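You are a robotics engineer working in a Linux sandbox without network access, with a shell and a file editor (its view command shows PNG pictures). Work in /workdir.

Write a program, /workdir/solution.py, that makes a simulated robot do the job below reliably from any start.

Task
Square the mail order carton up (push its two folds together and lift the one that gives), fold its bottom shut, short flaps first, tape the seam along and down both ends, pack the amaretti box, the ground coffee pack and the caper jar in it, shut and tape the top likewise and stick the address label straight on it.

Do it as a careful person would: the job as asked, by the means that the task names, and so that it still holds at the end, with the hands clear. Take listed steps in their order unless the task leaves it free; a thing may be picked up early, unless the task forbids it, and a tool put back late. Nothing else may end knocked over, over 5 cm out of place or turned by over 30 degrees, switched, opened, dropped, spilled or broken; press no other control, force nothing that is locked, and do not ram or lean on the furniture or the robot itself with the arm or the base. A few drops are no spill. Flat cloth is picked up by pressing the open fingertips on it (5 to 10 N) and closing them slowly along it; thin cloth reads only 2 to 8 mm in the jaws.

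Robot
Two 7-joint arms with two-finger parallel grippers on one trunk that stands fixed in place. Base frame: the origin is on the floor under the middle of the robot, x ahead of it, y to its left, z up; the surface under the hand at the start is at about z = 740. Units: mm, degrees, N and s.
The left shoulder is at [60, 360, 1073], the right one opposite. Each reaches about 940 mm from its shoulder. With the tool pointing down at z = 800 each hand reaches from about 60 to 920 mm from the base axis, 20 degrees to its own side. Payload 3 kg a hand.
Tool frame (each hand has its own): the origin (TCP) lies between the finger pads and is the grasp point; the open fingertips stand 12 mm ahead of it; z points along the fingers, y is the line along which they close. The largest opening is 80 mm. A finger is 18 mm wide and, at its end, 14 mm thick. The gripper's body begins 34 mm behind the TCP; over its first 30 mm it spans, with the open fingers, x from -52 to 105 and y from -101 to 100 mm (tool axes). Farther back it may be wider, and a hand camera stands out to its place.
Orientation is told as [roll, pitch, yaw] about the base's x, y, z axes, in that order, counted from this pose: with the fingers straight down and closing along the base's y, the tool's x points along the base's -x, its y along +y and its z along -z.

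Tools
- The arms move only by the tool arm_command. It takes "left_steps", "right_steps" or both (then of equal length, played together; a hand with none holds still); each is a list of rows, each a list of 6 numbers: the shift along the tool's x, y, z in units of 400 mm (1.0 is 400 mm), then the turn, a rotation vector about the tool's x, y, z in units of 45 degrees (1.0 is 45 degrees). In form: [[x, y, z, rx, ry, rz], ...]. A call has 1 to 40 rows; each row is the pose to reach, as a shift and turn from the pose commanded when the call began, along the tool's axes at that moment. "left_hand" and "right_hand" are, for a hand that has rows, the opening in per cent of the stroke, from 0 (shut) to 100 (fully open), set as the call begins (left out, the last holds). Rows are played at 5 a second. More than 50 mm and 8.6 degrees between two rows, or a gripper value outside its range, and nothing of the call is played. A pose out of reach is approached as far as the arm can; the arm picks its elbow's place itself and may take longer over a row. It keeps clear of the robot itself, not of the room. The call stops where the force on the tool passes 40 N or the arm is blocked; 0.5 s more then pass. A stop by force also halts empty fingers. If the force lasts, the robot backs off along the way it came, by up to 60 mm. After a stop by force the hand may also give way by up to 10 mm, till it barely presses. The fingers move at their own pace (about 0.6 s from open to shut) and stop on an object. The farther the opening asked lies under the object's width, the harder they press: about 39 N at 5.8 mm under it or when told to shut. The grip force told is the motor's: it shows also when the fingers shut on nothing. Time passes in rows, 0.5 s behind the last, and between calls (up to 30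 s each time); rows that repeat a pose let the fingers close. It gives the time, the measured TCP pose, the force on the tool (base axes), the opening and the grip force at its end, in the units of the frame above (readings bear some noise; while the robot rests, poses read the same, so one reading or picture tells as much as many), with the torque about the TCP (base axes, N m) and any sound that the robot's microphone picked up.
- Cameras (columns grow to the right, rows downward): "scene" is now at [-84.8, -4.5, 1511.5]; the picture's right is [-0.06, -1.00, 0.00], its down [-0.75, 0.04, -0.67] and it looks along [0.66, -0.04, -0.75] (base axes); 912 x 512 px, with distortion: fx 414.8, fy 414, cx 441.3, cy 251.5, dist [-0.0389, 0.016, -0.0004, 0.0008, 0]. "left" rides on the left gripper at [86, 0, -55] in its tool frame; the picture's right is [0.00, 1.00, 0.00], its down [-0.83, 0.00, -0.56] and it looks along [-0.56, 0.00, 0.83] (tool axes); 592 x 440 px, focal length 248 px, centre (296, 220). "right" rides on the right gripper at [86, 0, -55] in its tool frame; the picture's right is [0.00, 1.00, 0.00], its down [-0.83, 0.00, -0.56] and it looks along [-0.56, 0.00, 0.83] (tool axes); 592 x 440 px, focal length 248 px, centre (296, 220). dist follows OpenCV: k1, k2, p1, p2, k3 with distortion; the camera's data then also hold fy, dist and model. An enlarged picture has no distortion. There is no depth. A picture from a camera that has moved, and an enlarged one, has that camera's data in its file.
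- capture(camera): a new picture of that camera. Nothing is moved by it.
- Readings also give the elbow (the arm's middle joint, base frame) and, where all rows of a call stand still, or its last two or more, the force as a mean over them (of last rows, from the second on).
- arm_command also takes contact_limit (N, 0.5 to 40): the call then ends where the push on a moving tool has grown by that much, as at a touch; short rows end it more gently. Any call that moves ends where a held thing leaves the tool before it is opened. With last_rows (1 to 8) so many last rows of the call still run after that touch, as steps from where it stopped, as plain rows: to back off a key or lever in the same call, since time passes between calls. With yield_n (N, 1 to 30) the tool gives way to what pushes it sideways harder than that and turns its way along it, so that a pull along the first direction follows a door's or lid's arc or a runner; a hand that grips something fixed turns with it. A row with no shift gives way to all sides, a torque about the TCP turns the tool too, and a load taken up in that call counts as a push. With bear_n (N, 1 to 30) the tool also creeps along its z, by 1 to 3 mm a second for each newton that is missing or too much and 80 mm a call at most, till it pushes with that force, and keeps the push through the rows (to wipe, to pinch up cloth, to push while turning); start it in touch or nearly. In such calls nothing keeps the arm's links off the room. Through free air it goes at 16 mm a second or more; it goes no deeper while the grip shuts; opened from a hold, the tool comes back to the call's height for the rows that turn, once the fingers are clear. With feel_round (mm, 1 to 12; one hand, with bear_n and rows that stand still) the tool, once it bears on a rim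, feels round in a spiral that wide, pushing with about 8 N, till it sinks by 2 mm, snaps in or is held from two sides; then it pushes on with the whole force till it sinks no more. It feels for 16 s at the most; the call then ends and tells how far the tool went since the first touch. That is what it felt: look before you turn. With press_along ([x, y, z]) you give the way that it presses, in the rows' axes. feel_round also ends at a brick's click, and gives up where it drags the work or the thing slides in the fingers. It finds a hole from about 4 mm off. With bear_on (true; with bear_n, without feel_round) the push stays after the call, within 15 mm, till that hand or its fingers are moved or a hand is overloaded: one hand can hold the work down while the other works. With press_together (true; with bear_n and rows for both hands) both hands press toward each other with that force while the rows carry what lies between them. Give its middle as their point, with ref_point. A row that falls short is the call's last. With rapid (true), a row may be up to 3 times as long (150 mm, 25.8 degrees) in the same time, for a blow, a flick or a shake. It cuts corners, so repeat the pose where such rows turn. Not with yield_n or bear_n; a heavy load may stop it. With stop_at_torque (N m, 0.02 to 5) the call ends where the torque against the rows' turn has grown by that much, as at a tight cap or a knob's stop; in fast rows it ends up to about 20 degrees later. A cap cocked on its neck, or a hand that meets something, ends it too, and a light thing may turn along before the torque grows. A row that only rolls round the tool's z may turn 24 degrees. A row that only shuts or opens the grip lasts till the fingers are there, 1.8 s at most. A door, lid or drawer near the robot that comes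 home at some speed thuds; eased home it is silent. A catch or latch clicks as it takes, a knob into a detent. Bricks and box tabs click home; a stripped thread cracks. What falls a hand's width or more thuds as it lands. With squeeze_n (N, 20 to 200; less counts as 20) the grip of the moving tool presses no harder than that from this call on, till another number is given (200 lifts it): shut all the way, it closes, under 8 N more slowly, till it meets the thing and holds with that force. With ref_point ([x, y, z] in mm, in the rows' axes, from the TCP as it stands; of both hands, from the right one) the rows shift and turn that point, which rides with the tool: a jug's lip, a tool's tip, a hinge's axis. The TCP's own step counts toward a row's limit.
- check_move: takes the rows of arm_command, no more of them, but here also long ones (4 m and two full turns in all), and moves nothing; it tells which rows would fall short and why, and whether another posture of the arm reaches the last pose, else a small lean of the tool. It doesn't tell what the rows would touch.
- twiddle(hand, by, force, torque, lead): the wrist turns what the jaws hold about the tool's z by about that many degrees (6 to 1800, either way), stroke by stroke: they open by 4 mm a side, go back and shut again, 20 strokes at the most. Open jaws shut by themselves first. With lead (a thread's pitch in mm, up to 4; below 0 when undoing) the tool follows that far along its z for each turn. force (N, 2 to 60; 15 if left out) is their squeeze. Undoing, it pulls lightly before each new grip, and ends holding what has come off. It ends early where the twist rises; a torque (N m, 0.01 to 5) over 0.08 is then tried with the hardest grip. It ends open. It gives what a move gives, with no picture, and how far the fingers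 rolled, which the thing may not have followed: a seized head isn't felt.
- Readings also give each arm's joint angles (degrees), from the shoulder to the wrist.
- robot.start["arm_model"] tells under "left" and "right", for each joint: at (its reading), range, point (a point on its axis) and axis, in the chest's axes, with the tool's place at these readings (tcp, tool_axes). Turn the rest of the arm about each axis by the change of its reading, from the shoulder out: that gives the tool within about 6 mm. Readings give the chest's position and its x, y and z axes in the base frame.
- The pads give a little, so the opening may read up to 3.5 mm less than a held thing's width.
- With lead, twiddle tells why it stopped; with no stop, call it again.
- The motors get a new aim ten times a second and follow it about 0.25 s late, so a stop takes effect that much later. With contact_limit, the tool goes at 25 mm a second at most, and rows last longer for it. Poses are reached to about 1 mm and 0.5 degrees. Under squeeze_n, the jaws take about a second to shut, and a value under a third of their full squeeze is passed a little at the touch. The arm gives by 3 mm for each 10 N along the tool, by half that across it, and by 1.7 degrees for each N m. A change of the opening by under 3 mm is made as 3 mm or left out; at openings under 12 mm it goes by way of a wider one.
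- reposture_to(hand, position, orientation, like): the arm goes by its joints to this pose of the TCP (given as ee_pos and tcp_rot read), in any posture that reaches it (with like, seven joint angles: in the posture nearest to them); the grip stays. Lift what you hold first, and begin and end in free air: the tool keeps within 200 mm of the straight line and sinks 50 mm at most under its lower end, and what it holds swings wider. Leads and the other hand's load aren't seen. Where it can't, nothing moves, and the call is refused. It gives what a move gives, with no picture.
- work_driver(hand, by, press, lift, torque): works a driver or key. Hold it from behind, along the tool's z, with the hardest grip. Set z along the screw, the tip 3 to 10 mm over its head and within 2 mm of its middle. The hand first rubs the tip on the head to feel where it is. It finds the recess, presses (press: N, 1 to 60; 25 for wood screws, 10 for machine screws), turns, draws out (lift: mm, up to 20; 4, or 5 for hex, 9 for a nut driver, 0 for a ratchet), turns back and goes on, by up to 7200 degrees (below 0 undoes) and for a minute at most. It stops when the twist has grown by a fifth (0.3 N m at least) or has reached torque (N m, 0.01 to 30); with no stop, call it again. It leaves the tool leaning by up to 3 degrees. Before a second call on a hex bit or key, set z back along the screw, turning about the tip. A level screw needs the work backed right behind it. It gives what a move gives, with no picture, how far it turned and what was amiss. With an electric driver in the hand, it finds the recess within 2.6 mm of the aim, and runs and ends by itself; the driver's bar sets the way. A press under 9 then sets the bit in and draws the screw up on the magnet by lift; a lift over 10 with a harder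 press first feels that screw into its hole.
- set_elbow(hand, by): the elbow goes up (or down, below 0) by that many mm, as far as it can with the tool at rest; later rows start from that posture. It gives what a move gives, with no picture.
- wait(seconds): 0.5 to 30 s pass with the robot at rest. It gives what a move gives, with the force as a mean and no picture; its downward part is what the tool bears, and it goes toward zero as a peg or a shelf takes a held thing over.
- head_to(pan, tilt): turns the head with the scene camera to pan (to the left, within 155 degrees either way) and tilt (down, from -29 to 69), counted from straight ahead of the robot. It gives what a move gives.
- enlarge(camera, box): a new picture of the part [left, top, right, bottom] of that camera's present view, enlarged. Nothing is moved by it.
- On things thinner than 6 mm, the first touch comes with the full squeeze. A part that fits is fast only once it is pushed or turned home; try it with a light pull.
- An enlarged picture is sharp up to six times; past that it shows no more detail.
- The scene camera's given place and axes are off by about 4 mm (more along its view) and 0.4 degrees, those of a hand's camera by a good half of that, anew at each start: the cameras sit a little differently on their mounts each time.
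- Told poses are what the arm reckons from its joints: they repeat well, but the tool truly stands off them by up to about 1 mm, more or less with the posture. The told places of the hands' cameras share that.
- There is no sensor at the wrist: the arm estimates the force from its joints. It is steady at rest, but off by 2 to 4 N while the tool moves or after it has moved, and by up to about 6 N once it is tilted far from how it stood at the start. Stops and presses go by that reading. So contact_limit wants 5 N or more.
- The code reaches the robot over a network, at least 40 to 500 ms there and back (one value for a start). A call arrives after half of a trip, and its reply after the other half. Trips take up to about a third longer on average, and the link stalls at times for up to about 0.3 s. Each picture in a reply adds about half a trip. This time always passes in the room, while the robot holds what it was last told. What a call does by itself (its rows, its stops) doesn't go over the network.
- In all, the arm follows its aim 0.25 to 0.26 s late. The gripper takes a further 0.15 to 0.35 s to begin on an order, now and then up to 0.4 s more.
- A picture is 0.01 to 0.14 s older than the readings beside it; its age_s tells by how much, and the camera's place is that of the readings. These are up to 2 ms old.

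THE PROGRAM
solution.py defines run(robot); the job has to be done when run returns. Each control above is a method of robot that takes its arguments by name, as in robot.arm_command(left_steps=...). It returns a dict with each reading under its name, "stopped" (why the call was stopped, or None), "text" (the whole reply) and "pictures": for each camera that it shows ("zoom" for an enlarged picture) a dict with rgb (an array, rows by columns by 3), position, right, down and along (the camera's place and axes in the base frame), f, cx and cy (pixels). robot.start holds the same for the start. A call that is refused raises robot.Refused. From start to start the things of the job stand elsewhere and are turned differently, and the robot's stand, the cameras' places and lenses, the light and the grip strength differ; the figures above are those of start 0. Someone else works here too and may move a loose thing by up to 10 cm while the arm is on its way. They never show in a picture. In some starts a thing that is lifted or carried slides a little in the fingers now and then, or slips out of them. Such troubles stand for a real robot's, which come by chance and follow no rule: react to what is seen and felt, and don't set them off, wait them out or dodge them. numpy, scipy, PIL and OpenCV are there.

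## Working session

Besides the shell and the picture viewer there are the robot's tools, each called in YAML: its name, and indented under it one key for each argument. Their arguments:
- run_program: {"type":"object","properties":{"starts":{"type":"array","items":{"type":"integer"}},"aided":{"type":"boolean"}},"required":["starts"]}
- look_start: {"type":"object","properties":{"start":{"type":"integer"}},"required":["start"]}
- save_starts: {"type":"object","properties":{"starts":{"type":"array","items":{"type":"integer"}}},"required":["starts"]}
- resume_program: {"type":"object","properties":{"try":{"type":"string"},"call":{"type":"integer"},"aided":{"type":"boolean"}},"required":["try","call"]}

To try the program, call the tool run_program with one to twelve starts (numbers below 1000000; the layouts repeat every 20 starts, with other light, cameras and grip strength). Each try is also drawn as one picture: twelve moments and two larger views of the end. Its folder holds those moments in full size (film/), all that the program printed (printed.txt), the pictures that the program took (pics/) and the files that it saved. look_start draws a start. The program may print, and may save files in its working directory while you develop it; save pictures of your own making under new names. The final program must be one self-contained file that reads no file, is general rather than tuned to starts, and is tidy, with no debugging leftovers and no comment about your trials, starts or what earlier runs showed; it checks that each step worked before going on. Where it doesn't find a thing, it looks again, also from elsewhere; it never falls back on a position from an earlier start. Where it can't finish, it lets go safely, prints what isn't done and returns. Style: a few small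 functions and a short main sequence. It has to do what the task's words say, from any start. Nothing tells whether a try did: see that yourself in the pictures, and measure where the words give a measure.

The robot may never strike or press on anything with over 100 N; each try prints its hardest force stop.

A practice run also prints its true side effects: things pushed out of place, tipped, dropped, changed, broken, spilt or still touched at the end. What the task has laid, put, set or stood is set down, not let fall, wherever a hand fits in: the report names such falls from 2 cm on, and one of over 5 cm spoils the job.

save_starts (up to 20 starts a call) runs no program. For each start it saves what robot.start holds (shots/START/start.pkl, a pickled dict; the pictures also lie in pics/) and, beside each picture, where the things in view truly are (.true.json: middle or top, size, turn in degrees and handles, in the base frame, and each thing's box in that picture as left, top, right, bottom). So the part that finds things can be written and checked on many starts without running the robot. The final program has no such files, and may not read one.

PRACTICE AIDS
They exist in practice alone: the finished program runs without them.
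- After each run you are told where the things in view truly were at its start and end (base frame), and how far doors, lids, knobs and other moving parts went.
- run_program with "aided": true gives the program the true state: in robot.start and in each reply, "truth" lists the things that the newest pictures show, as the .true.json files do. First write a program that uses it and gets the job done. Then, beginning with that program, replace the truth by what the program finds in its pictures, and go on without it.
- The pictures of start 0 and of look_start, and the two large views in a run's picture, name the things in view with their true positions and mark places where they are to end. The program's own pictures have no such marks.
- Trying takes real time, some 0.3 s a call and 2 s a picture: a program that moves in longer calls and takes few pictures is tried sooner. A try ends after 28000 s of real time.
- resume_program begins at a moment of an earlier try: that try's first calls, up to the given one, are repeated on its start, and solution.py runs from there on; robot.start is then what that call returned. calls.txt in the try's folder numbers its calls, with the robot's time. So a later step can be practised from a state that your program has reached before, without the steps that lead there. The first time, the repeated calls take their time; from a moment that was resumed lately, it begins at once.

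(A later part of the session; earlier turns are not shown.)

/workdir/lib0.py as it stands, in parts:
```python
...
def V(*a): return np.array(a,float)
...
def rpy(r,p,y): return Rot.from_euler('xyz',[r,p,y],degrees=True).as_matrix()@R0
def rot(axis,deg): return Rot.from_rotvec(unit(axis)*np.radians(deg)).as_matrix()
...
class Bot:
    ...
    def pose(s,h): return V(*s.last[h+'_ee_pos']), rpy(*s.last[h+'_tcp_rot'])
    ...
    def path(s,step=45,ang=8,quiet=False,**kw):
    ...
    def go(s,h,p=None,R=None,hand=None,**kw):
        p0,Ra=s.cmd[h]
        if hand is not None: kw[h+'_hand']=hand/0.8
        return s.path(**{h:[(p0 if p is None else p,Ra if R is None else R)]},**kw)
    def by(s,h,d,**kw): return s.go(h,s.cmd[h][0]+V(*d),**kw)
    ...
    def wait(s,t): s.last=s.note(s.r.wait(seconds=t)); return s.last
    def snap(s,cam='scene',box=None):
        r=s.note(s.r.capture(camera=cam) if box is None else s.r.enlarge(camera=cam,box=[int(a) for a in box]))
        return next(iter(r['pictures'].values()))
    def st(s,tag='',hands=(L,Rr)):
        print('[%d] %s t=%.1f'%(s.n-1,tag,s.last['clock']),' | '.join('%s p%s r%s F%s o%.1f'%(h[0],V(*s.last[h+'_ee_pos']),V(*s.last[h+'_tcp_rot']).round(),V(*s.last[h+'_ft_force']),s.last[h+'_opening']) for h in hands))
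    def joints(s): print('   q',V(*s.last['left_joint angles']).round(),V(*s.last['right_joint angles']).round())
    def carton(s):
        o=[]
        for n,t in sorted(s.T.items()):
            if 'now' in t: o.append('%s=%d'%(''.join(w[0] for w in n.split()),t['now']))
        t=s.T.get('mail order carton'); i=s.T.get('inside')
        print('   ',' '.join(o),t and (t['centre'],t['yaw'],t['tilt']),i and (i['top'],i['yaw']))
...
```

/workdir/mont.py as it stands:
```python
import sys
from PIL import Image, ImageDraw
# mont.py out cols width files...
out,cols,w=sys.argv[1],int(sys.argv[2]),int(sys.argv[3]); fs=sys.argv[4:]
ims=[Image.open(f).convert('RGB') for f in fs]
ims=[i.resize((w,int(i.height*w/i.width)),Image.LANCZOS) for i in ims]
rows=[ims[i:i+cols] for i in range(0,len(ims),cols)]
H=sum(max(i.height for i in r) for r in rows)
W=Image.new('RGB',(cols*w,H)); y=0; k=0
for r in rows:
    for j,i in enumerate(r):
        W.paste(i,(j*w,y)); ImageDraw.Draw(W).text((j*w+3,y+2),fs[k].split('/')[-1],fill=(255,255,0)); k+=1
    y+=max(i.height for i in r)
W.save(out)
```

View /workdir/v/m.png

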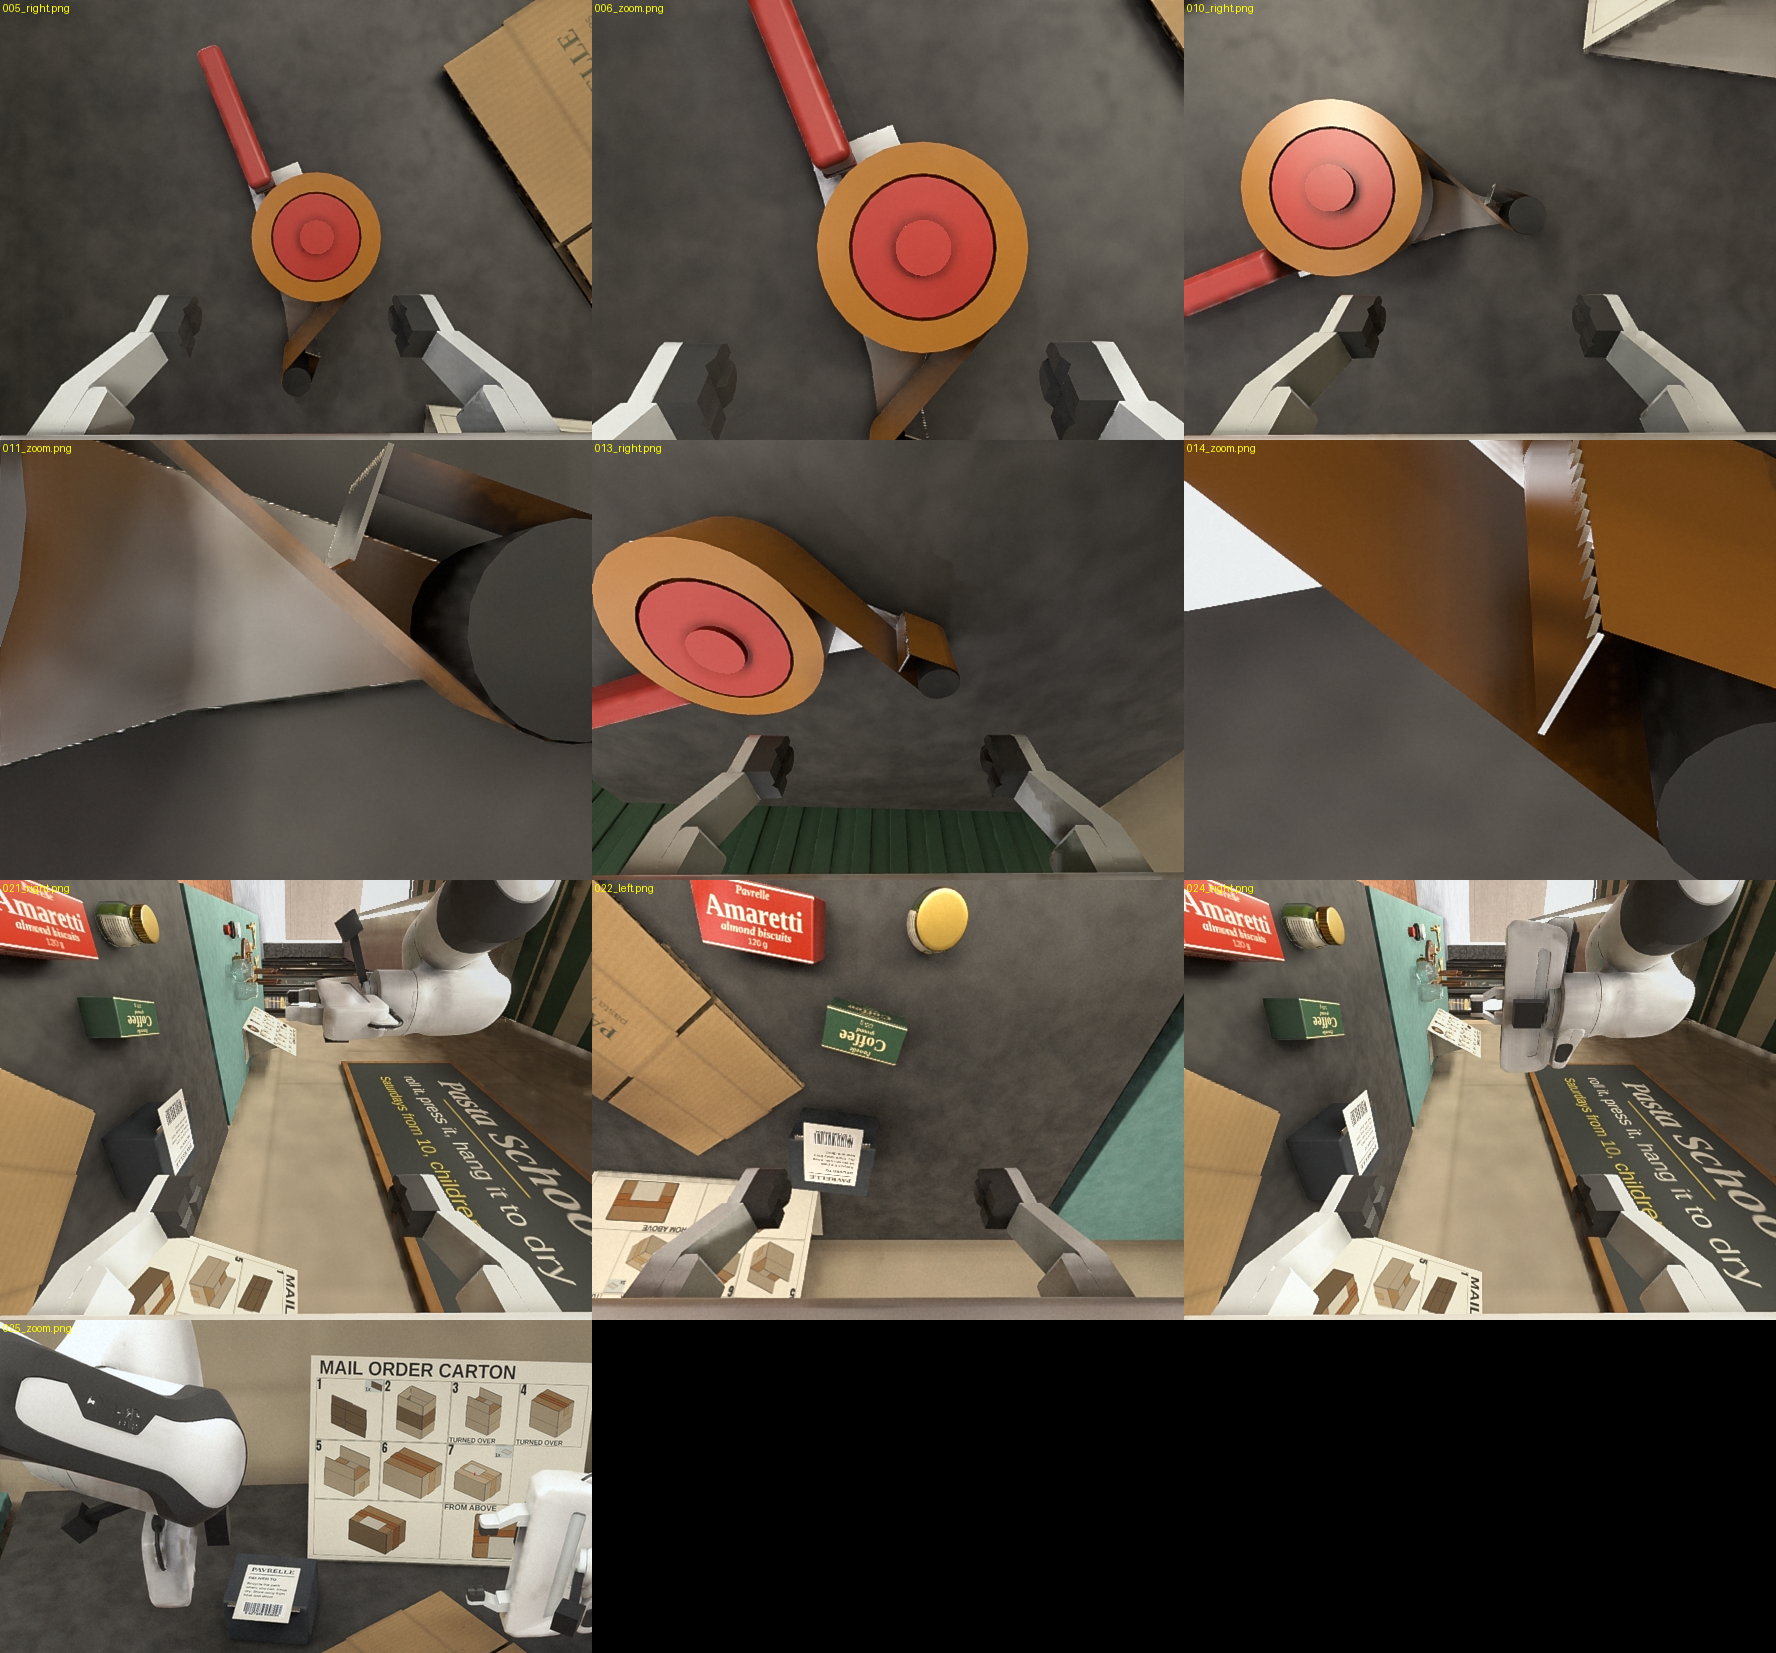

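```bash
cd /workdir; cat > geo.py <<'E'
import json,numpy as np,cv2
np.set_printoptions(precision=1,suppress=True,linewidth=200)
def load(f):
    c=json.load(open(f.replace('.png','.json')))
    for k in ('position','right','down','along'): c[k]=np.array(c[k],float)
    c['rgb']=cv2.imread(f)[:,:,::-1].copy(); return c
def ray(c,u,v):
    x,y=(u-c['cx'])/c['f'],(v-c['cy'])/c.get('fy',c['f'])
    if c.get('dist') is not None:
        x,y=cv2.undistortPoints(np.array([[[x,y]]],float),np.eye(3),np.array(c['dist'],float))[0,0]
    return c['along']+x*c['right']+y*c['down']
def onz(c,u,v,z):
    d=ray(c,u,v); return c['position']+d*(z-c['position'][2])/d[2]
def tri(obs):
    A=np.zeros((3,3));b=np.zeros(3)
    for c,u,v in obs:
        d=ray(c,u,v); d/=np.linalg.norm(d); M=np.eye(3)-np.outer(d,d); A+=M; b+=M@c['position']
    return np.linalg.solve(A,b)
def proj(c,P):
    d=np.asarray(P,float)-c['position']; z=d@c['along']; x=(d@c['right'])/z; y=(d@c['down'])/z
    if c.get('dist') is not None:
        k1,k2,p1,p2,k3=c['dist']; r=x*x+y*y; g=1+k1*r+k2*r*r+k3*r**3
        x,y=x*g+2*p1*x*y+p2*(r+2*x*x),y*g+p1*(r+2*y*y)+2*p2*x*y
    return np.stack([c['cx']+c['f']*x,c['cy']+c.get('fy',c['f'])*y],-1)
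def ortho(c,o,ex,ey,w,h,s=1):
    a,b=np.meshgrid(np.arange(w*s)/s,np.arange(h*s)/s)
    P=np.asarray(o,float)+a[...,None]*np.asarray(ex,float)+b[...,None]*np.asarray(ey,float)
    m=proj(c,P).astype(np.float32); return cv2.remap(c['rgb'],m[...,0],m[...,1],cv2.INTER_CUBIC)
E
python3 - <<'E'
from geo import *
P='runs/004_start0/pics/'
a,b,c=load(P+'005_right.png'),load(P+'010_right.png'),load(P+'013_right.png')
print('roller',tri([(a,296,382),(b,343,214),(c,346,242)]))
print('knob',tri([(a,316.5,237),(b,145,187),(c,123,209)]))
# ortho views in gun frame
ya=np.radians(22); ex=np.array([np.cos(ya),np.sin(ya),0]); ey=np.array([-np.sin(ya),np.cos(ya),0])
outs=[]
for cam,z in((a,793),(b,793),(a,785)):
    o=np.array([632,-575,z])-170*ex+80*ey
    im=ortho(cam,o,ex,-ey,340,160,4).copy()
    for x in range(-160,170,20):
        cv2.line(im,((x+170)*4,0),((x+170)*4,640),(0,255,255),1); cv2.putText(im,str(x),((x+170)*4+2,12),0,.45,(255,255,0))
    for y in range(-60,80,20):
        cv2.line(im,(0,(80-y)*4),(1360,(80-y)*4),(0,255,255),1); cv2.putText(im,str(y),(2,(80-y)*4-2),0,.45,(255,255,0))
    outs.append(im)
cv2.imwrite('v/m.png',np.vstack(outs[:2])[:,:,::-1])
E
```

```text
roller [ 781.  -569.2  796.9]
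knob [ 662.1 -552.1  798.8]
```

View /workdir/v/m.png

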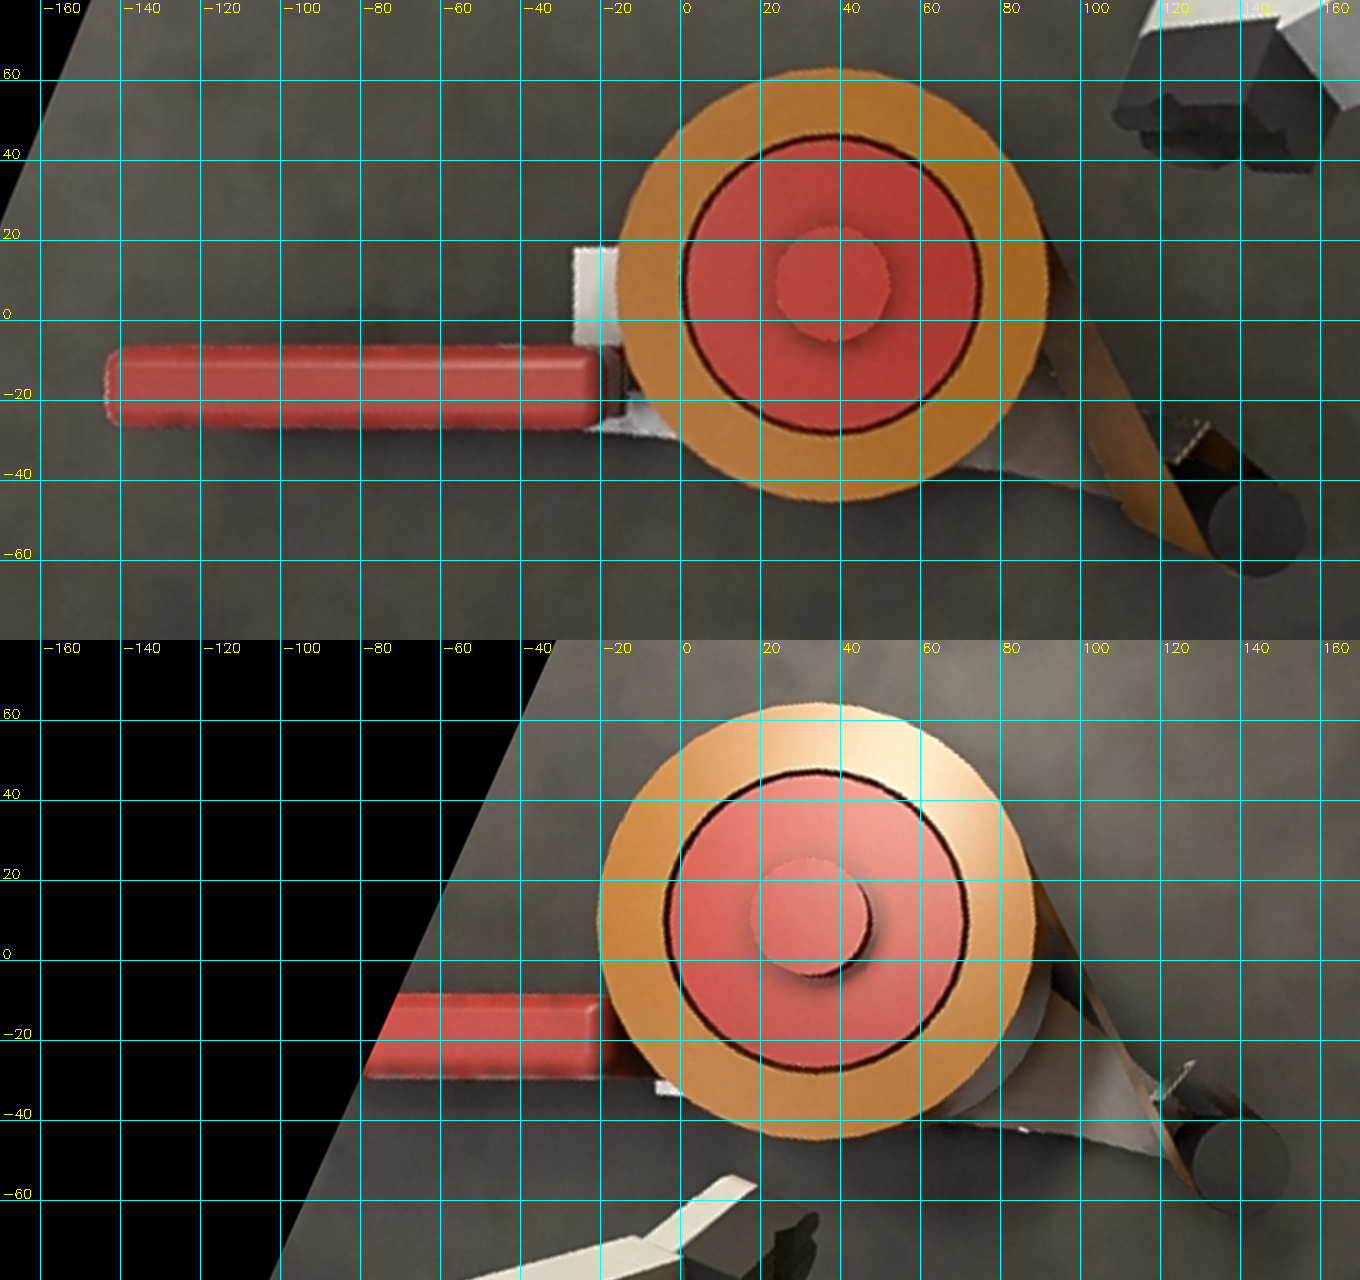

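```bash
cd /workdir; cat lib0.py - > solution.py <<'E'
def run(robot):
    b=Bot(robot)
    RL=rot(X,-20)@rpy(0,0,-90); RR=rot(X,20)@rpy(0,0,90)
    print(RL[:,2],RR[:,2],RL[:,0])
    tip=V(-9,0,12)
    def at(p,R): return (V(*p)-R@tip,R)
    b.path(left=[at((560,0,950),RL),at((560,-15,800),RL)],right=[at((560,-420,950),RR),at((560,-405,800),RR)],left_hand=80,right_hand=80)
    b.st(); b.joints()
    b.path(left=[at((560,-15,752),RL)],right=[at((560,-405,752),RR)])
    b.go(L,b.cmd[L][0]-15*Z,contact_limit=5,step=3); b.st()
    b.go(Rr,b.cmd[Rr][0]-15*Z,contact_limit=5,step=3); b.st()
    b.snap(Rr); b.snap(L)
E
python3 - <<'E'
import re
s=open('/workdir/solution.py').read()
s+='''    zl=b.pose(L)[0][2]+2; zr=b.pose(Rr)[0][2]+2
    b.path(left=[(V(*b.cmd[L][0][:2],zl),RL)],right=[(V(*b.cmd[Rr][0][:2],zr),RR)])
    b.path(left=[(b.cmd[L][0]-9*Y,RL)],right=[(b.cmd[Rr][0]+9*Y,RR)],step=3); b.wait(.5); b.st()
    for i in range(4):
        b.by(Rr,(0,1.5,0)); b.wait(.5); b.st()
    b.snap(Rr); b.carton()
    p0=b.cmd[Rr][0]
    def arc(a): return (p0+V(0,152*(np.cos(np.radians(2))-np.cos(np.radians(a))),152*(np.sin(np.radians(a))-np.sin(np.radians(2)))),RR)
    for a in (10,25,45):
        b.path(right=[arc(t) for t in np.arange(a-{10:6,25:12,45:18}[a],a+1,3)],step=10); b.st(); b.snap('scene',(280,130,640,400)); b.carton()
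    b.snap(Rr); b.snap(L)
'''
s=s.replace("RL=rot(X,-20)@rpy(0,0,-90); RR=rot(X,20)@rpy(0,0,90)","RL=rot(X,-10)@rpy(0,0,-90); RR=rot(X,10)@rpy(0,0,90)")
open('/workdir/solution.py','w').write(s)
E
```

```text
(no output)
```

run_program:
  starts: [9]
  aided: true

```text
start 9: the program ran to its end; ended at 25 s after 26 calls; force stops 0; side effects: parcel right is still touched; parcel back is still touched; parcel left is still touched; picture: runs/005_start9/film.png
truly, at the start (base frame, mm): mail order carton middle [560.0, -135.0, 742.0], turned -90.0 degrees; amaretti box middle [468.0, 77.0, 765.0], turned 88.0 degrees; mail order carton inside top [510.0, -135.0, 818.0], turned -90.0 degrees; ground coffee pack middle [444.0, 243.0, 762.0], turned -133.0 degrees; caper jar middle [576.0, 191.0, 770.0], turned 104.0 degrees; address label middle [665.0, 150.0, 815.0], turned -90.0 degrees; label feeder middle [691.0, 150.0, 777.0], turned -90.0 degrees; mail order carton back bottom flap middle [466.0, -285.0, 751.0], turned to 0.0 degrees (shut 90.0, open 0.0); mail order carton back wall middle [560.0, -285.0, 751.0], turned to 178.0 degrees (shut 90.0, open 0.0); mail order carton front bottom flap middle [466.0, -135.0, 742.0], turned to 0.0 degrees (shut 90.0, open 0.0); mail order carton left bottom flap middle [470.0, -100.0, 748.0], turned to 0.0 degrees (shut 90.0, open 0.0); mail order carton left wall middle [560.0, -100.0, 748.0], turned to 2.0 degrees (shut 90.0, open 0.0); mail order carton back top flap middle [654.0, -285.0, 751.0], turned to 0.0 degrees (shut 90.0, open 0.0); mail order carton front top flap middle [654.0, -135.0, 742.0], turned to 0.0 degrees (shut 90.0, open 0.0); mail order carton left top flap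 middle [650.0, -100.0, 748.0], turned to 0.0 degrees (shut 90.0, open 0.0)
truly, at the end (base frame, mm): mail order carton middle [560.0, -132.0, 742.0], turned -90.0 degrees; amaretti box middle [468.0, 77.0, 765.0], turned 88.0 degrees; mail order carton inside top [510.0, -132.0, 819.0], turned -90.0 degrees; ground coffee pack middle [444.0, 243.0, 762.0], turned -133.0 degrees; caper jar middle [576.0, 191.0, 770.0], turned 104.0 degrees; address label middle [665.0, 150.0, 815.0], turned -90.0 degrees; mail order carton left wall middle [560.0, -74.0, 798.0], turned to 44.6 degrees (shut 90.0, open 0.0); mail order carton right wall middle [560.0, -296.0, 795.0], turned to 44.6 degrees (shut 90.0, open 0.0); mail order carton left bottom flap middle [470.0, -74.0, 798.0], turned to 0.0 degrees (shut 90.0, open 0.0); mail order carton left top flap middle [650.0, -74.0, 798.0], turned to 0.0 degrees (shut 90.0, open 0.0); mail order carton back wall middle [560.0, -238.0, 851.0], turned to 135.4 degrees (shut 90.0, open 0.0); mail order carton right bottom flap middle [470.0, -296.0, 795.0], turned to -0.0 degrees (shut 90.0, open 0.0); mail order carton right top flap middle [650.0, -296.0, 795.0], turned to -0.0 degrees (shut 90.0, open 0.0); mail order carton back bottom flap middle [466.0, -238.0, 851.0], turned to 0.0 degrees (shut 90.0, open 0.0); mail order carton back top flap middle [654.0, -238.0, 851.0], turned to 0.0 degrees (shut 90.0, open 0.0); mail order carton front bottom flap middle [466.0, -132.0, 742.0], turned to 0.0 degrees (shut 90.0, open 0.0)
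truly, parts that move: mail order carton back bottom flap turns from 90 (shut) to 0 (open) degrees: 0 at the start, 0 to 0 on the way, 0 at the end; mail order carton back wall turns from 90 (shut) to 0 (open) degrees: 178 at the start, 135.4 to 178 on the way, 135.4 at the end; mail order carton front bottom flap turns from 90 (shut) to 0 (open) degrees: 0 at the start, 0 to 0 on the way, 0 at the end; mail order carton left bottom flap turns from 90 (shut) to 0 (open) degrees: 0 at the start, 0 to 0 on the way, 0 at the end; mail order carton left wall turns from 90 (shut) to 0 (open) degrees: 2 at the start, 2 to 44.6 on the way, 44.6 at the end; mail order carton back top flap turns from 90 (shut) to 0 (open) degrees: 0 at the start, 0 to 0 on the way, 0 at the end; mail order carton front top flap turns from 90 (shut) to 0 (open) degrees: 0 at the start, 0 to 0 on the way, 0 at the end; mail order carton left top flap turns from 90 (shut) to 0 (open) degrees: 0 at the start, 0 to 0 on the way, 0 at the end
3.9 | r p[ 559.8 -416.5  810.5] r[  0. -10.  90.] F[-1.1 -0.7 -0.1] o63.9
   q [ 18.  34.  17. 116.  -2.  26. -56.] [   6.   22.  -12.  134.   31.   30. -124.]
  [3] stopped in row 5 (left hand): the force on the tool changed by as much as was asked; the commanded pose now lies on the row's line, as far along as the tool got
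[3]  t=6.4 l p[559.8  -3.2 753.6] r[  0. -10. -90.] F[-0.5  1.4  1.3] o63.9 | r p[ 559.4 -415.7  762.2] r[  0. -10.  90.] F[0.3 2.5 0.2] o63.9
  [4] stopped in row 4 (right hand): the force on the tool changed by as much as was asked; the commanded pose now lies on the row's line, as far along as the tool got
[4]  t=7.9 l p[559.8  -3.5 753.8] r[  0. -10. -90.] F[-0.1  1.1  1.7] o63.9 | r p[ 558.9 -415.4  753.6] r[  0. -10.  90.] F[-1.   1.5  1.3] o63.9
[9]  t=11.4 l p[559.6 -12.9 755.6] r[  0. -10. -90.] F[0.2 0.7 0.4] o63.9 | r p[ 559.5 -407.4  755.5] r[  0. -10.  90.] F[-0.8  0.9  1.1] o63.9
[11]  t=13.3 l p[559.6 -13.  755.6] r[  0. -10. -90.] F[0.1 0.7 0.3] o63.9 | r p[ 560.  -404.9  755.6] r[  0. -10.  90.] F[-0.7  1.   1. ] o63.9
[13]  t=15.3 l p[559.7 -12.7 755.6] r[  0. -10. -90.] F[0.3 1.9 0.2] o63.9 | r p[ 559.5 -404.   755.7] r[  0. -10.  90.] F[-0.2 -0.3  1. ] o63.9
[15]  t=17.2 l p[559.7 -11.7 755.6] r[  0. -10. -90.] F[0.3 3.6 0.1] o63.9 | r p[ 559.7 -403.   755.8] r[  0. -10.  90.] F[-0.3 -2.3  1.1] o63.9
[17]  t=19.1 l p[559.7 -11.2 755.5] r[ -0. -10. -90.] F[0.2 4.3 0.5] o63.9 | r p[ 560.  -402.1  756.2] r[  0. -10.  90.] F[-0.1 -3.3  0.8] o63.9
    bbf=0 btf=0 bw=178 fbf=0 ftf=0 lbf=0 ltf=0 lw=2 rbf=0 rtf=0 rw=2 ([560.0, -132.0, 742.0], -90.0, 0) ([510.0, -132.0, 819.0], -90.0)
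[19]  t=20.5 l p[560.  -10.7 755. ] r[ -0. -10. -90.] F[0.8 4.8 0. ] o63.9 | r p[ 558.9 -400.7  775.9] r[  0. -10.  90.] F[-0.9 -3.  -1.5] o63.9
    bbf=0 btf=0 bw=178 fbf=0 ftf=0 lbf=0 ltf=0 lw=2 rbf=0 rtf=0 rw=2 ([560.0, -131.0, 747.0], -90.0, 3) ([511.0, -128.0, 824.0], -90.0)
[21]  t=22.4 l p[560.4  -7.  754.9] r[ -0. -10. -90.] F[-0.7 13.6 -0.2] o63.9 | r p[ 560.  -391.7  815.5] r[ -0. -10.  90.] F[ -2.2 -11.1  -0.7] o63.9
    bbf=0 btf=0 bw=169 fbf=0 ftf=0 lbf=0 ltf=0 lw=10 rbf=0 rtf=0 rw=10 ([561.0, -127.0, 752.0], -90.0, 5) ([511.0, -120.0, 829.0], -90.0)
[23]  t=24.6 l p[559.6  -9.8 754.5] r[ -0. -10. -90.] F[-0.3  8.4 -1.9] o63.9 | r p[ 559.6 -358.5  858.9] r[ -0. -10.  90.] F[-1.6 -7.2  2.6] o63.9
    bbf=0 btf=0 bw=135 fbf=0 ftf=0 lbf=0 ltf=0 lw=44 rbf=0 rtf=0 rw=44 ([560.0, -132.0, 742.0], -90.0, 0) ([510.0, -132.0, 819.0], -90.0)
```

```bash
cd /workdir; cat > last.sh <<'E'
#!/bin/bash
# last.sh cols width [pattern] [skip]: montage of the newest run's pictures
R=${RUN:-$(ls -d runs/* | sort -V | tail -1)}
python3 mont.py v/m.png ${1:-3} ${2:-592} $(ls $R/pics/*.png | sort -V | grep -v '/000_' | grep -E "${3:-.}" | tail -n +${4:-1} | head -n ${5:-30})
echo $R
E
chmod +x last.sh; ./last.sh 4 450
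```

```text
runs/005_start9
```

View /workdir/v/m.png

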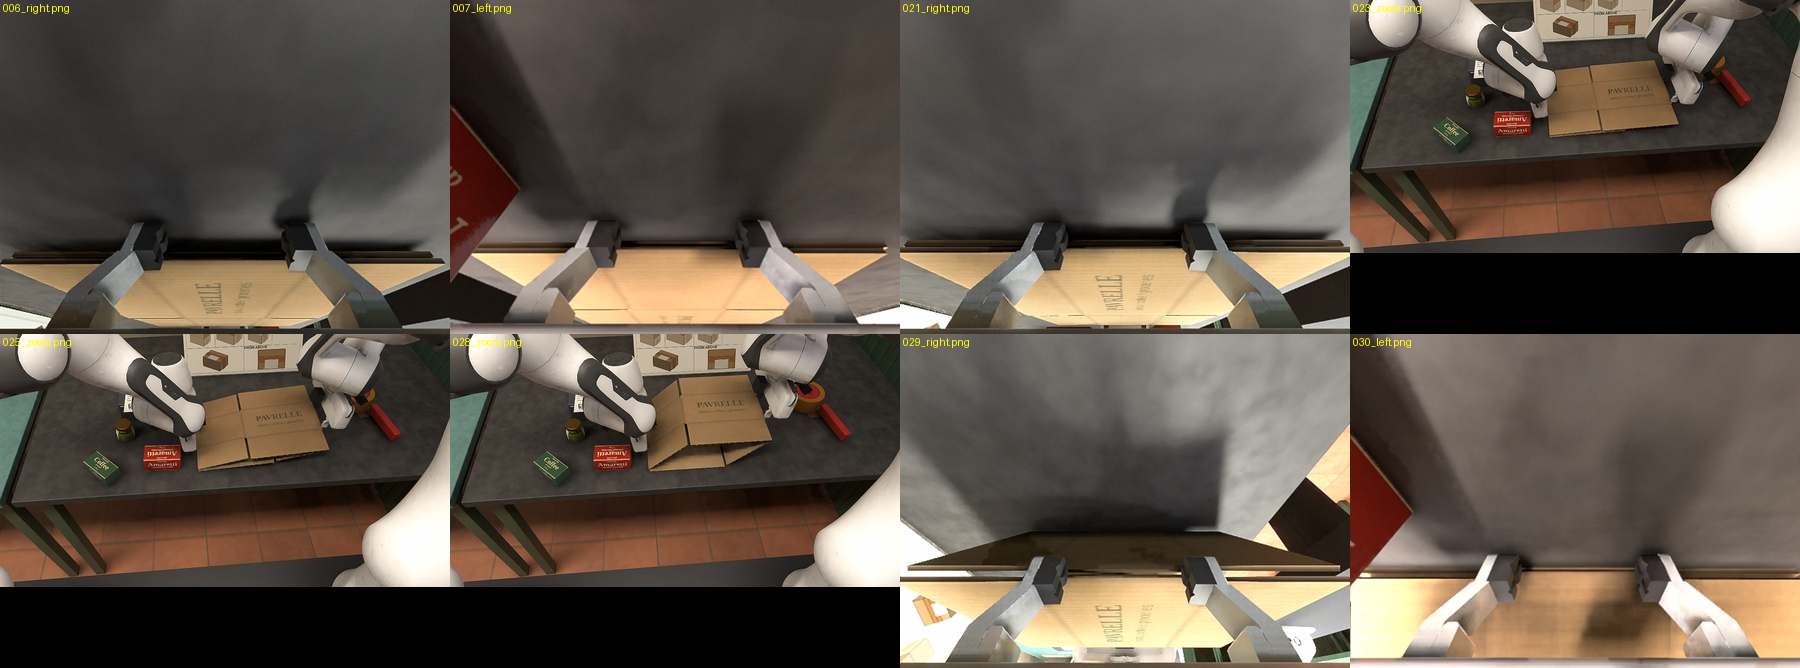

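```bash
cd /workdir; cat lib0.py - > solution.py <<'E'
def run(robot):
    b=Bot(robot)
    RL=b.cmd[L][1]; RR=b.cmd[Rr][1]
    p0=V(560,-400.5,755.5)
    def arc(a): return (p0+V(0,152*(np.cos(np.radians(2))-np.cos(np.radians(a))),152*(np.sin(np.radians(a))-np.sin(np.radians(2)))),RR)
    def look(): b.st(); b.snap('scene',(280,130,640,400)); b.carton()
    for a in (40,35,30,25,20):
        b.path(right=[arc(a)]); b.st()
    look()
    b.path(right=[arc(t) for t in range(20,46,5)]); b.st()
    RL=rot(X,-24)@rpy(0,0,-90)
    tip=V(-9,0,12); q=b.cmd[L][0]+b.cmd[L][1]@tip
    b.go(L,q-RL@tip+2*Z,RL,ang=3); b.st()
    for a in (55,65,72,80):
        b.path(right=[arc(a-4),arc(a)]); b.st()
    look()
    for a in (70,60,50,40):
        b.path(right=[arc(a+4),arc(a)]); b.st()
    look()
    b.wait(10); look()
E
```

```text
(no output)
```

resume_program:
  try: "005_start9"
  call: 23
  aided: true

```text
start 9: the program ran to its end; ended at 52 s after 20 calls; force stops 1, the hardest at 40 N; side effects: parcel right is still touched; parcel back is still touched; parcel left is still touched; picture: runs/006_start9/film.png
truly, at the start (base frame, mm): mail order carton middle [560.0, -135.0, 742.0], turned -90.0 degrees; amaretti box middle [468.0, 77.0, 765.0], turned 88.0 degrees; mail order carton inside top [510.0, -135.0, 818.0], turned -90.0 degrees; ground coffee pack middle [444.0, 243.0, 762.0], turned -133.0 degrees; caper jar middle [576.0, 191.0, 770.0], turned 104.0 degrees; address label middle [665.0, 150.0, 815.0], turned -90.0 degrees; label feeder middle [691.0, 150.0, 777.0], turned -90.0 degrees; mail order carton back bottom flap middle [466.0, -285.0, 751.0], turned to 0.0 degrees (shut 90.0, open 0.0); mail order carton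 back wall middle [560.0, -285.0, 751.0], turned to 178.0 degrees (shut 90.0, open 0.0); mail order carton front bottom flap middle [466.0, -135.0, 742.0], turned to 0.0 degrees (shut 90.0, open 0.0); mail order carton left bottom flap middle [470.0, -100.0, 748.0], turned to 0.0 degrees (shut 90.0, open 0.0); mail order carton left wall middle [560.0, -100.0, 748.0], turned to 2.0 degrees (shut 90.0, open 0.0); mail order carton back top flap middle [654.0, -285.0, 751.0], turned to 0.0 degrees (shut 90.0, open 0.0); mail order carton front top flap middle [654.0, -135.0, 742.0], turned to 0.0 degrees (shut 90.0, open 0.0); mail order carton left top flap middle [650.0, -100.0, 748.0], turned to 0.0 degrees (shut 90.0, open 0.0)
truly, at the end (base frame, mm): mail order carton middle [561.0, -131.0, 742.0], turned -90.0 degrees; amaretti box middle [467.0, 81.0, 765.0], turned 89.0 degrees; mail order carton inside top [511.0, -131.0, 818.0], turned -90.0 degrees; ground coffee pack middle [444.0, 243.0, 762.0], turned -133.0 degrees; caper jar middle [576.0, 191.0, 770.0], turned 104.0 degrees; address label middle [665.0, 150.0, 815.0], turned -90.0 degrees; mail order carton left wall middle [561.0, -77.0, 793.0], turned to 39.8 degrees (shut 90.0, open 0.0); mail order carton right wall middle [560.0, -300.0, 790.0], turned to 39.8 degrees (shut 90.0, open 0.0); mail order carton left bottom flap middle [471.0, -77.0, 793.0], turned to 0.0 degrees (shut 90.0, open 0.0); mail order carton left top flap middle [650.0, -77.0, 793.0], turned to 0.0 degrees (shut 90.0, open 0.0); mail order carton back wall middle [560.0, -246.0, 842.0], turned to 140.2 degrees (shut 90.0, open 0.0); mail order carton right top flap middle [650.0, -300.0, 790.0], turned to -0.0 degrees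 (shut 90.0, open 0.0); mail order carton right bottom flap middle [471.0, -300.0, 790.0], turned to -0.0 degrees (shut 90.0, open 0.0); mail order carton back top flap middle [654.0, -246.0, 842.0], turned to 0.0 degrees (shut 90.0, open 0.0); mail order carton back bottom flap middle [467.0, -246.0, 842.0], turned to 0.0 degrees (shut 90.0, open 0.0); mail order carton front bottom flap middle [467.0, -131.0, 742.0], turned to 0.0 degrees (shut 90.0, open 0.0)
truly, parts that move: mail order carton back bottom flap turns from 90 (shut) to 0 (open) degrees: 0 at the start, 0 to 0 on the way, 0 at the end; mail order carton back wall turns from 90 (shut) to 0 (open) degrees: 178 at the start, 95.9 to 178 on the way, 140.2 at the end; mail order carton front bottom flap turns from 90 (shut) to 0 (open) degrees: 0 at the start, 0 to 0 on the way, 0 at the end; mail order carton left bottom flap turns from 90 (shut) to 0 (open) degrees: 0 at the start, 0 to 0 on the way, 0 at the end; mail order carton left wall turns from 90 (shut) to 0 (open) degrees: 2 at the start, 2 to 84.1 on the way, 39.8 at the end; mail order carton back top flap turns from 90 (shut) to 0 (open) degrees: 0 at the start, 0 to 0 on the way, 0 at the end; mail order carton front top flap turns from 90 (shut) to 0 (open) degrees: 0 at the start, 0 to 0 on the way, 0 at the end; mail order carton left top flap turns from 90 (shut) to 0 (open) degrees: 0 at the start, 0 to 0 on the way, 0 at the end
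.3] r[ -0. -10. -90.] F[-0.7 11.2 -2.2] o63.9 | r p[ 561.  -357.4  858.8] r[ -0. -10.  90.] F[ 0.1 -8.8  5. ] o63.9
[8]  t=32.3 l p[560.1  -6.8 754.8] r[ -0. -24. -90.] F[-2.2 10.7  1.8] o63.9 | r p[ 560.9 -357.2  859.2] r[ -0. -10.  90.] F[ 0.2 -9.3  6.7] o63.9
[9]  t=33.3 l p[560.1  -6.8 754.8] r[ -0. -24. -90.] F[-1.9 11.8  2.9] o63.9 | r p[ 560.5 -336.4  876.7] r[ -0. -10.  90.] F[-0.6 -6.3  5.2] o63.9
[10]  t=34.3 l p[560.2  -6.9 754.8] r[ -0. -24. -90.] F[-1.8 11.2  2.9] o63.9 | r p[ 560.8 -312.9  890.3] r[ -0. -10.  90.] F[-0.2 -5.8  7.8] o63.9
[11]  t=35.4 l p[560.2  -7.  754.8] r[ -0. -24. -90.] F[-1.1 10.6  2. ] o63.9 | r p[ 560.8 -294.5  897.5] r[ -0. -10.  90.] F[-2.2 -3.8  8.1] o63.9
[12]  t=36.4 l p[561.1  -5.8 754.7] r[  0. -25. -90.] F[ 0.1 12.2 -0.8] o64.2 | r p[ 560.6 -275.9  902.8] r[ -0. -10.  90.] F[-1.7 -8.8  8.8] o63.9
[12]  t=36.4 l p[561.1  -5.8 754.7] r[  0. -25. -90.] F[ 0.1 12.2 -0.8] o64.2 | r p[ 560.6 -275.9  902.8] r[ -0. -10.  90.] F[-1.7 -8.8  8.8] o63.9
    bbf=0 btf=0 bw=95 fbf=0 ftf=0 lbf=0 ltf=0 lw=84 rbf=0 rw=84 ([561.0, -138.0, 744.0], -90.0, 1) ([511.0, -139.0, 821.0], -90.0)
  resync right [ 560.  -300.6  893. ] [ 560.4 -288.6  900.1] 0.1
  [14] stopped in row 2 (right hand): the force on the tool passed its limit at 40 N (the readings are from after the stop); the commanded pose is now the measured one
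[14]  t=37.7 l p[560.   -9.2 755.5] r[ -0. -25. -90.] F[1.1 2.3 1.1] o63.9 | r p[ 560.4 -288.6  900.1] r[ -0. -10.  90.] F[-1.2 -1.5  1.5] o63.9
[15]  t=38.7 l p[559.8  -9.2 755.7] r[ -0. -25. -90.] F[0.5 2.4 3. ] o63.9 | r p[ 561.1 -326.2  885.1] r[ -0. -10.  90.] F[-0.5 -3.   6.9] o63.9
[16]  t=39.7 l p[560.   -8.8 756. ] r[  0. -25. -90.] F[0.3 3.3 4.7] o63.9 | r p[ 561.5 -348.   869.4] r[ -0. -10.  90.] F[-0.6 -5.7  5.8] o63.9
[17]  t=40.8 l p[560.   -8.9 756.1] r[  0. -25. -90.] F[0.4 2.7 4.9] o63.9 | r p[ 561.3 -366.5  850.2] r[ -0. -10.  90.] F[-0.4 -4.5  4.3] o63.9
[17]  t=40.8 l p[560.   -8.9 756.1] r[  0. -25. -90.] F[0.4 2.7 4.9] o63.9 | r p[ 561.3 -366.5  850.2] r[ -0. -10.  90.] F[-0.4 -4.5  4.3] o63.9
    bbf=0 btf=0 bw=140 fbf=0 ftf=0 lbf=0 ltf=0 lw=39 rbf=0 rw=39 ([560.0, -131.0, 742.0], -90.0, 0) ([511.0, -131.0, 818.0], -90.0)
[19]  t=51.5 l p[560.1  -8.6 756.1] r[  0. -25. -90.] F[0.9 3.1 4.6] o63.9 | r p[ 561.2 -366.3  850.1] r[ -0. -10.  90.] F[-0.5 -4.1  4. ] o63.9
    bbf=0 btf=0 bw=140 fbf=0 ftf=0 lbf=0 ltf=0 lw=39 rbf=0 rw=39 ([561.0, -131.0, 742.0], -90.0, 0) ([511.0, -131.0, 818.0], -90.0)
```

```bash
cd /workdir; head -12 runs/006_start9/printed.txt; ./last.sh 3 600
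```

```text
[1]  t=25.4 l p[559.6  -9.2 754.5] r[ -0. -10. -90.] F[-0.7 10.1 -1.4] o63.9 | r p[ 560.2 -366.3  850. ] r[ -0. -10.  90.] F[-0.8 -8.5  4.9] o63.9
[2]  t=26.2 l p[559.7  -9.1 754.6] r[ -0. -10. -90.] F[-0.8 10.4 -0.7] o63.9 | r p[ 560.2 -374.2  839.2] r[ -0. -10.  90.] F[-0.6 -7.5  4.7] o63.9
[3]  t=27.0 l p[559.7  -9.  754.7] r[ -0. -10. -90.] F[-1.  10.  -0.9] o63.9 | r p[ 560.3 -381.4  827.4] r[ -0. -10.  90.] F[ 0.1 -6.4  4.1] o63.9
[4]  t=27.8 l p[559.7  -9.1 754.9] r[ -0. -10. -90.] F[-1.4 10.3 -1. ] o63.9 | r p[ 560.1 -387.4  814.7] r[ -0. -10.  90.] F[-0.4 -6.3  3.4] o64.2
[5]  t=28.7 l p[559.8  -9.1 754.9] r[ -0. -10. -90.] F[-1.   9.5 -1. ] o63.9 | r p[ 559.4 -392.4  802. ] r[ -0. -10.  90.] F[-0.1 -7.8  4.5] o63.9
[5]  t=28.7 l p[559.8  -9.1 754.9] r[ -0. -10. -90.] F[-1.   9.5 -1. ] o63.9 | r p[ 559.4 -392.4  802. ] r[ -0. -10.  90.] F[-0.1 -7.8  4.5] o63.9
    bbf=0 btf=0 bw=161 fbf=0 ftf=0 lbf=0 ltf=0 lw=18 rbf=0 ([560.0, -130.0, 742.0], -90.0, 0) ([510.0, -130.0, 819.0], -90.0)
[7]  t=30.7 l p[560.   -8.1 754.3] r[ -0. -10. -90.] F[-0.7 11.2 -2.2] o63.9 | r p[ 561.  -357.4  858.8] r[ -0. -10.  90.] F[ 0.1 -8.8  5. ] o63.9
[8]  t=32.3 l p[560.1  -6.8 754.8] r[ -0. -24. -90.] F[-2.2 10.7  1.8] o63.9 | r p[ 560.9 -357.2  859.2] r[ -0. -10.  90.] F[ 0.2 -9.3  6.7] o63.9
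[9]  t=33.3 l p[560.1  -6.8 754.8] r[ -0. -24. -90.] F[-1.9 11.8  2.9] o63.9 | r p[ 560.5 -336.4  876.7] r[ -0. -10.  90.] F[-0.6 -6.3  5.2] o63.9
[10]  t=34.3 l p[560.2  -6.9 754.8] r[ -0. -24. -90.] F[-1.8 11.2  2.9] o63.9 | r p[ 560.8 -312.9  890.3] r[ -0. -10.  90.] F[-0.2 -5.8  7.8] o63.9
[11]  t=35.4 l p[560.2  -7.  754.8] r[ -0. -24. -90.] F[-1.1 10.6  2. ] o63.9 | r p[ 560.8 -294.5  897.5] r[ -0. -10.  90.] F[-2.2 -3.8  8.1] o63.9
runs/006_start9
```

View /workdir/v/m.png

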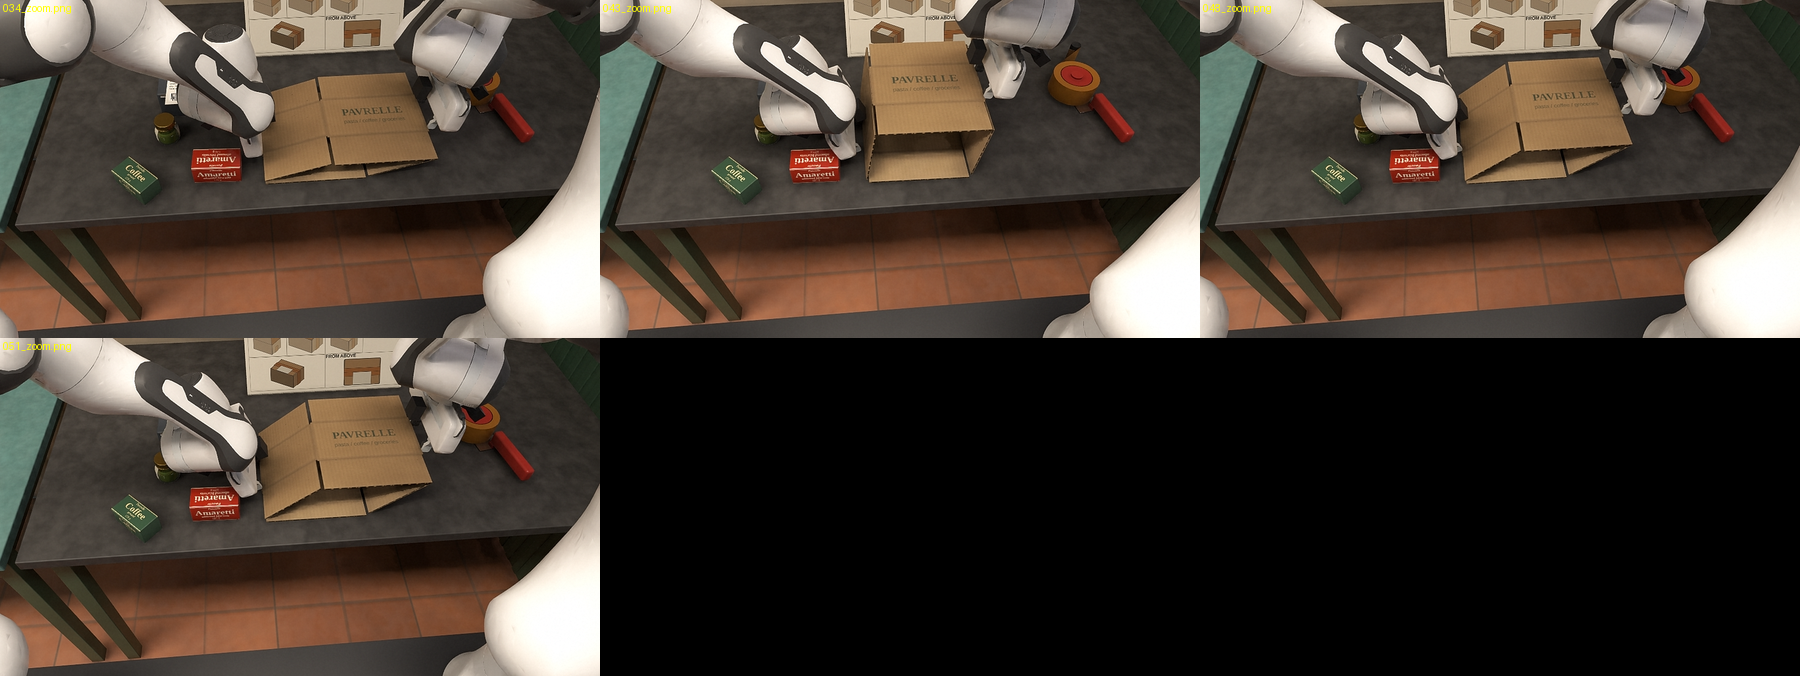

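```bash
cd /workdir; grep -n . runs/006_start9/calls.txt | sed -n 30,40p; cat lib0.py - > solution.py <<'E'
def run(robot):
    b=Bot(robot)
    def look(): b.st(); b.snap('scene',(280,130,640,400)); b.carton()
    b.st()
    for i in range(3):
        b.by(Rr,(0,-4,4)); b.st()
    look()
    b.by(Rr,(0,-80,30),step=8); look()
    b.by(L,(0,20,100),step=20); look()
    b.wait(15); look()
E
```

```text
30:30 30.7 s arm_command
31:31 32.3 s arm_command
32:32 33.3 s arm_command
33:33 34.3 s arm_command
34:34 35.4 s arm_command
35:35 36.4 s arm_command
36:36 36.5 s enlarge
37:37 37.7 s arm_command
38:38 38.7 s arm_command
39:39 39.7 s arm_command
40:40 40.8 s arm_command
```

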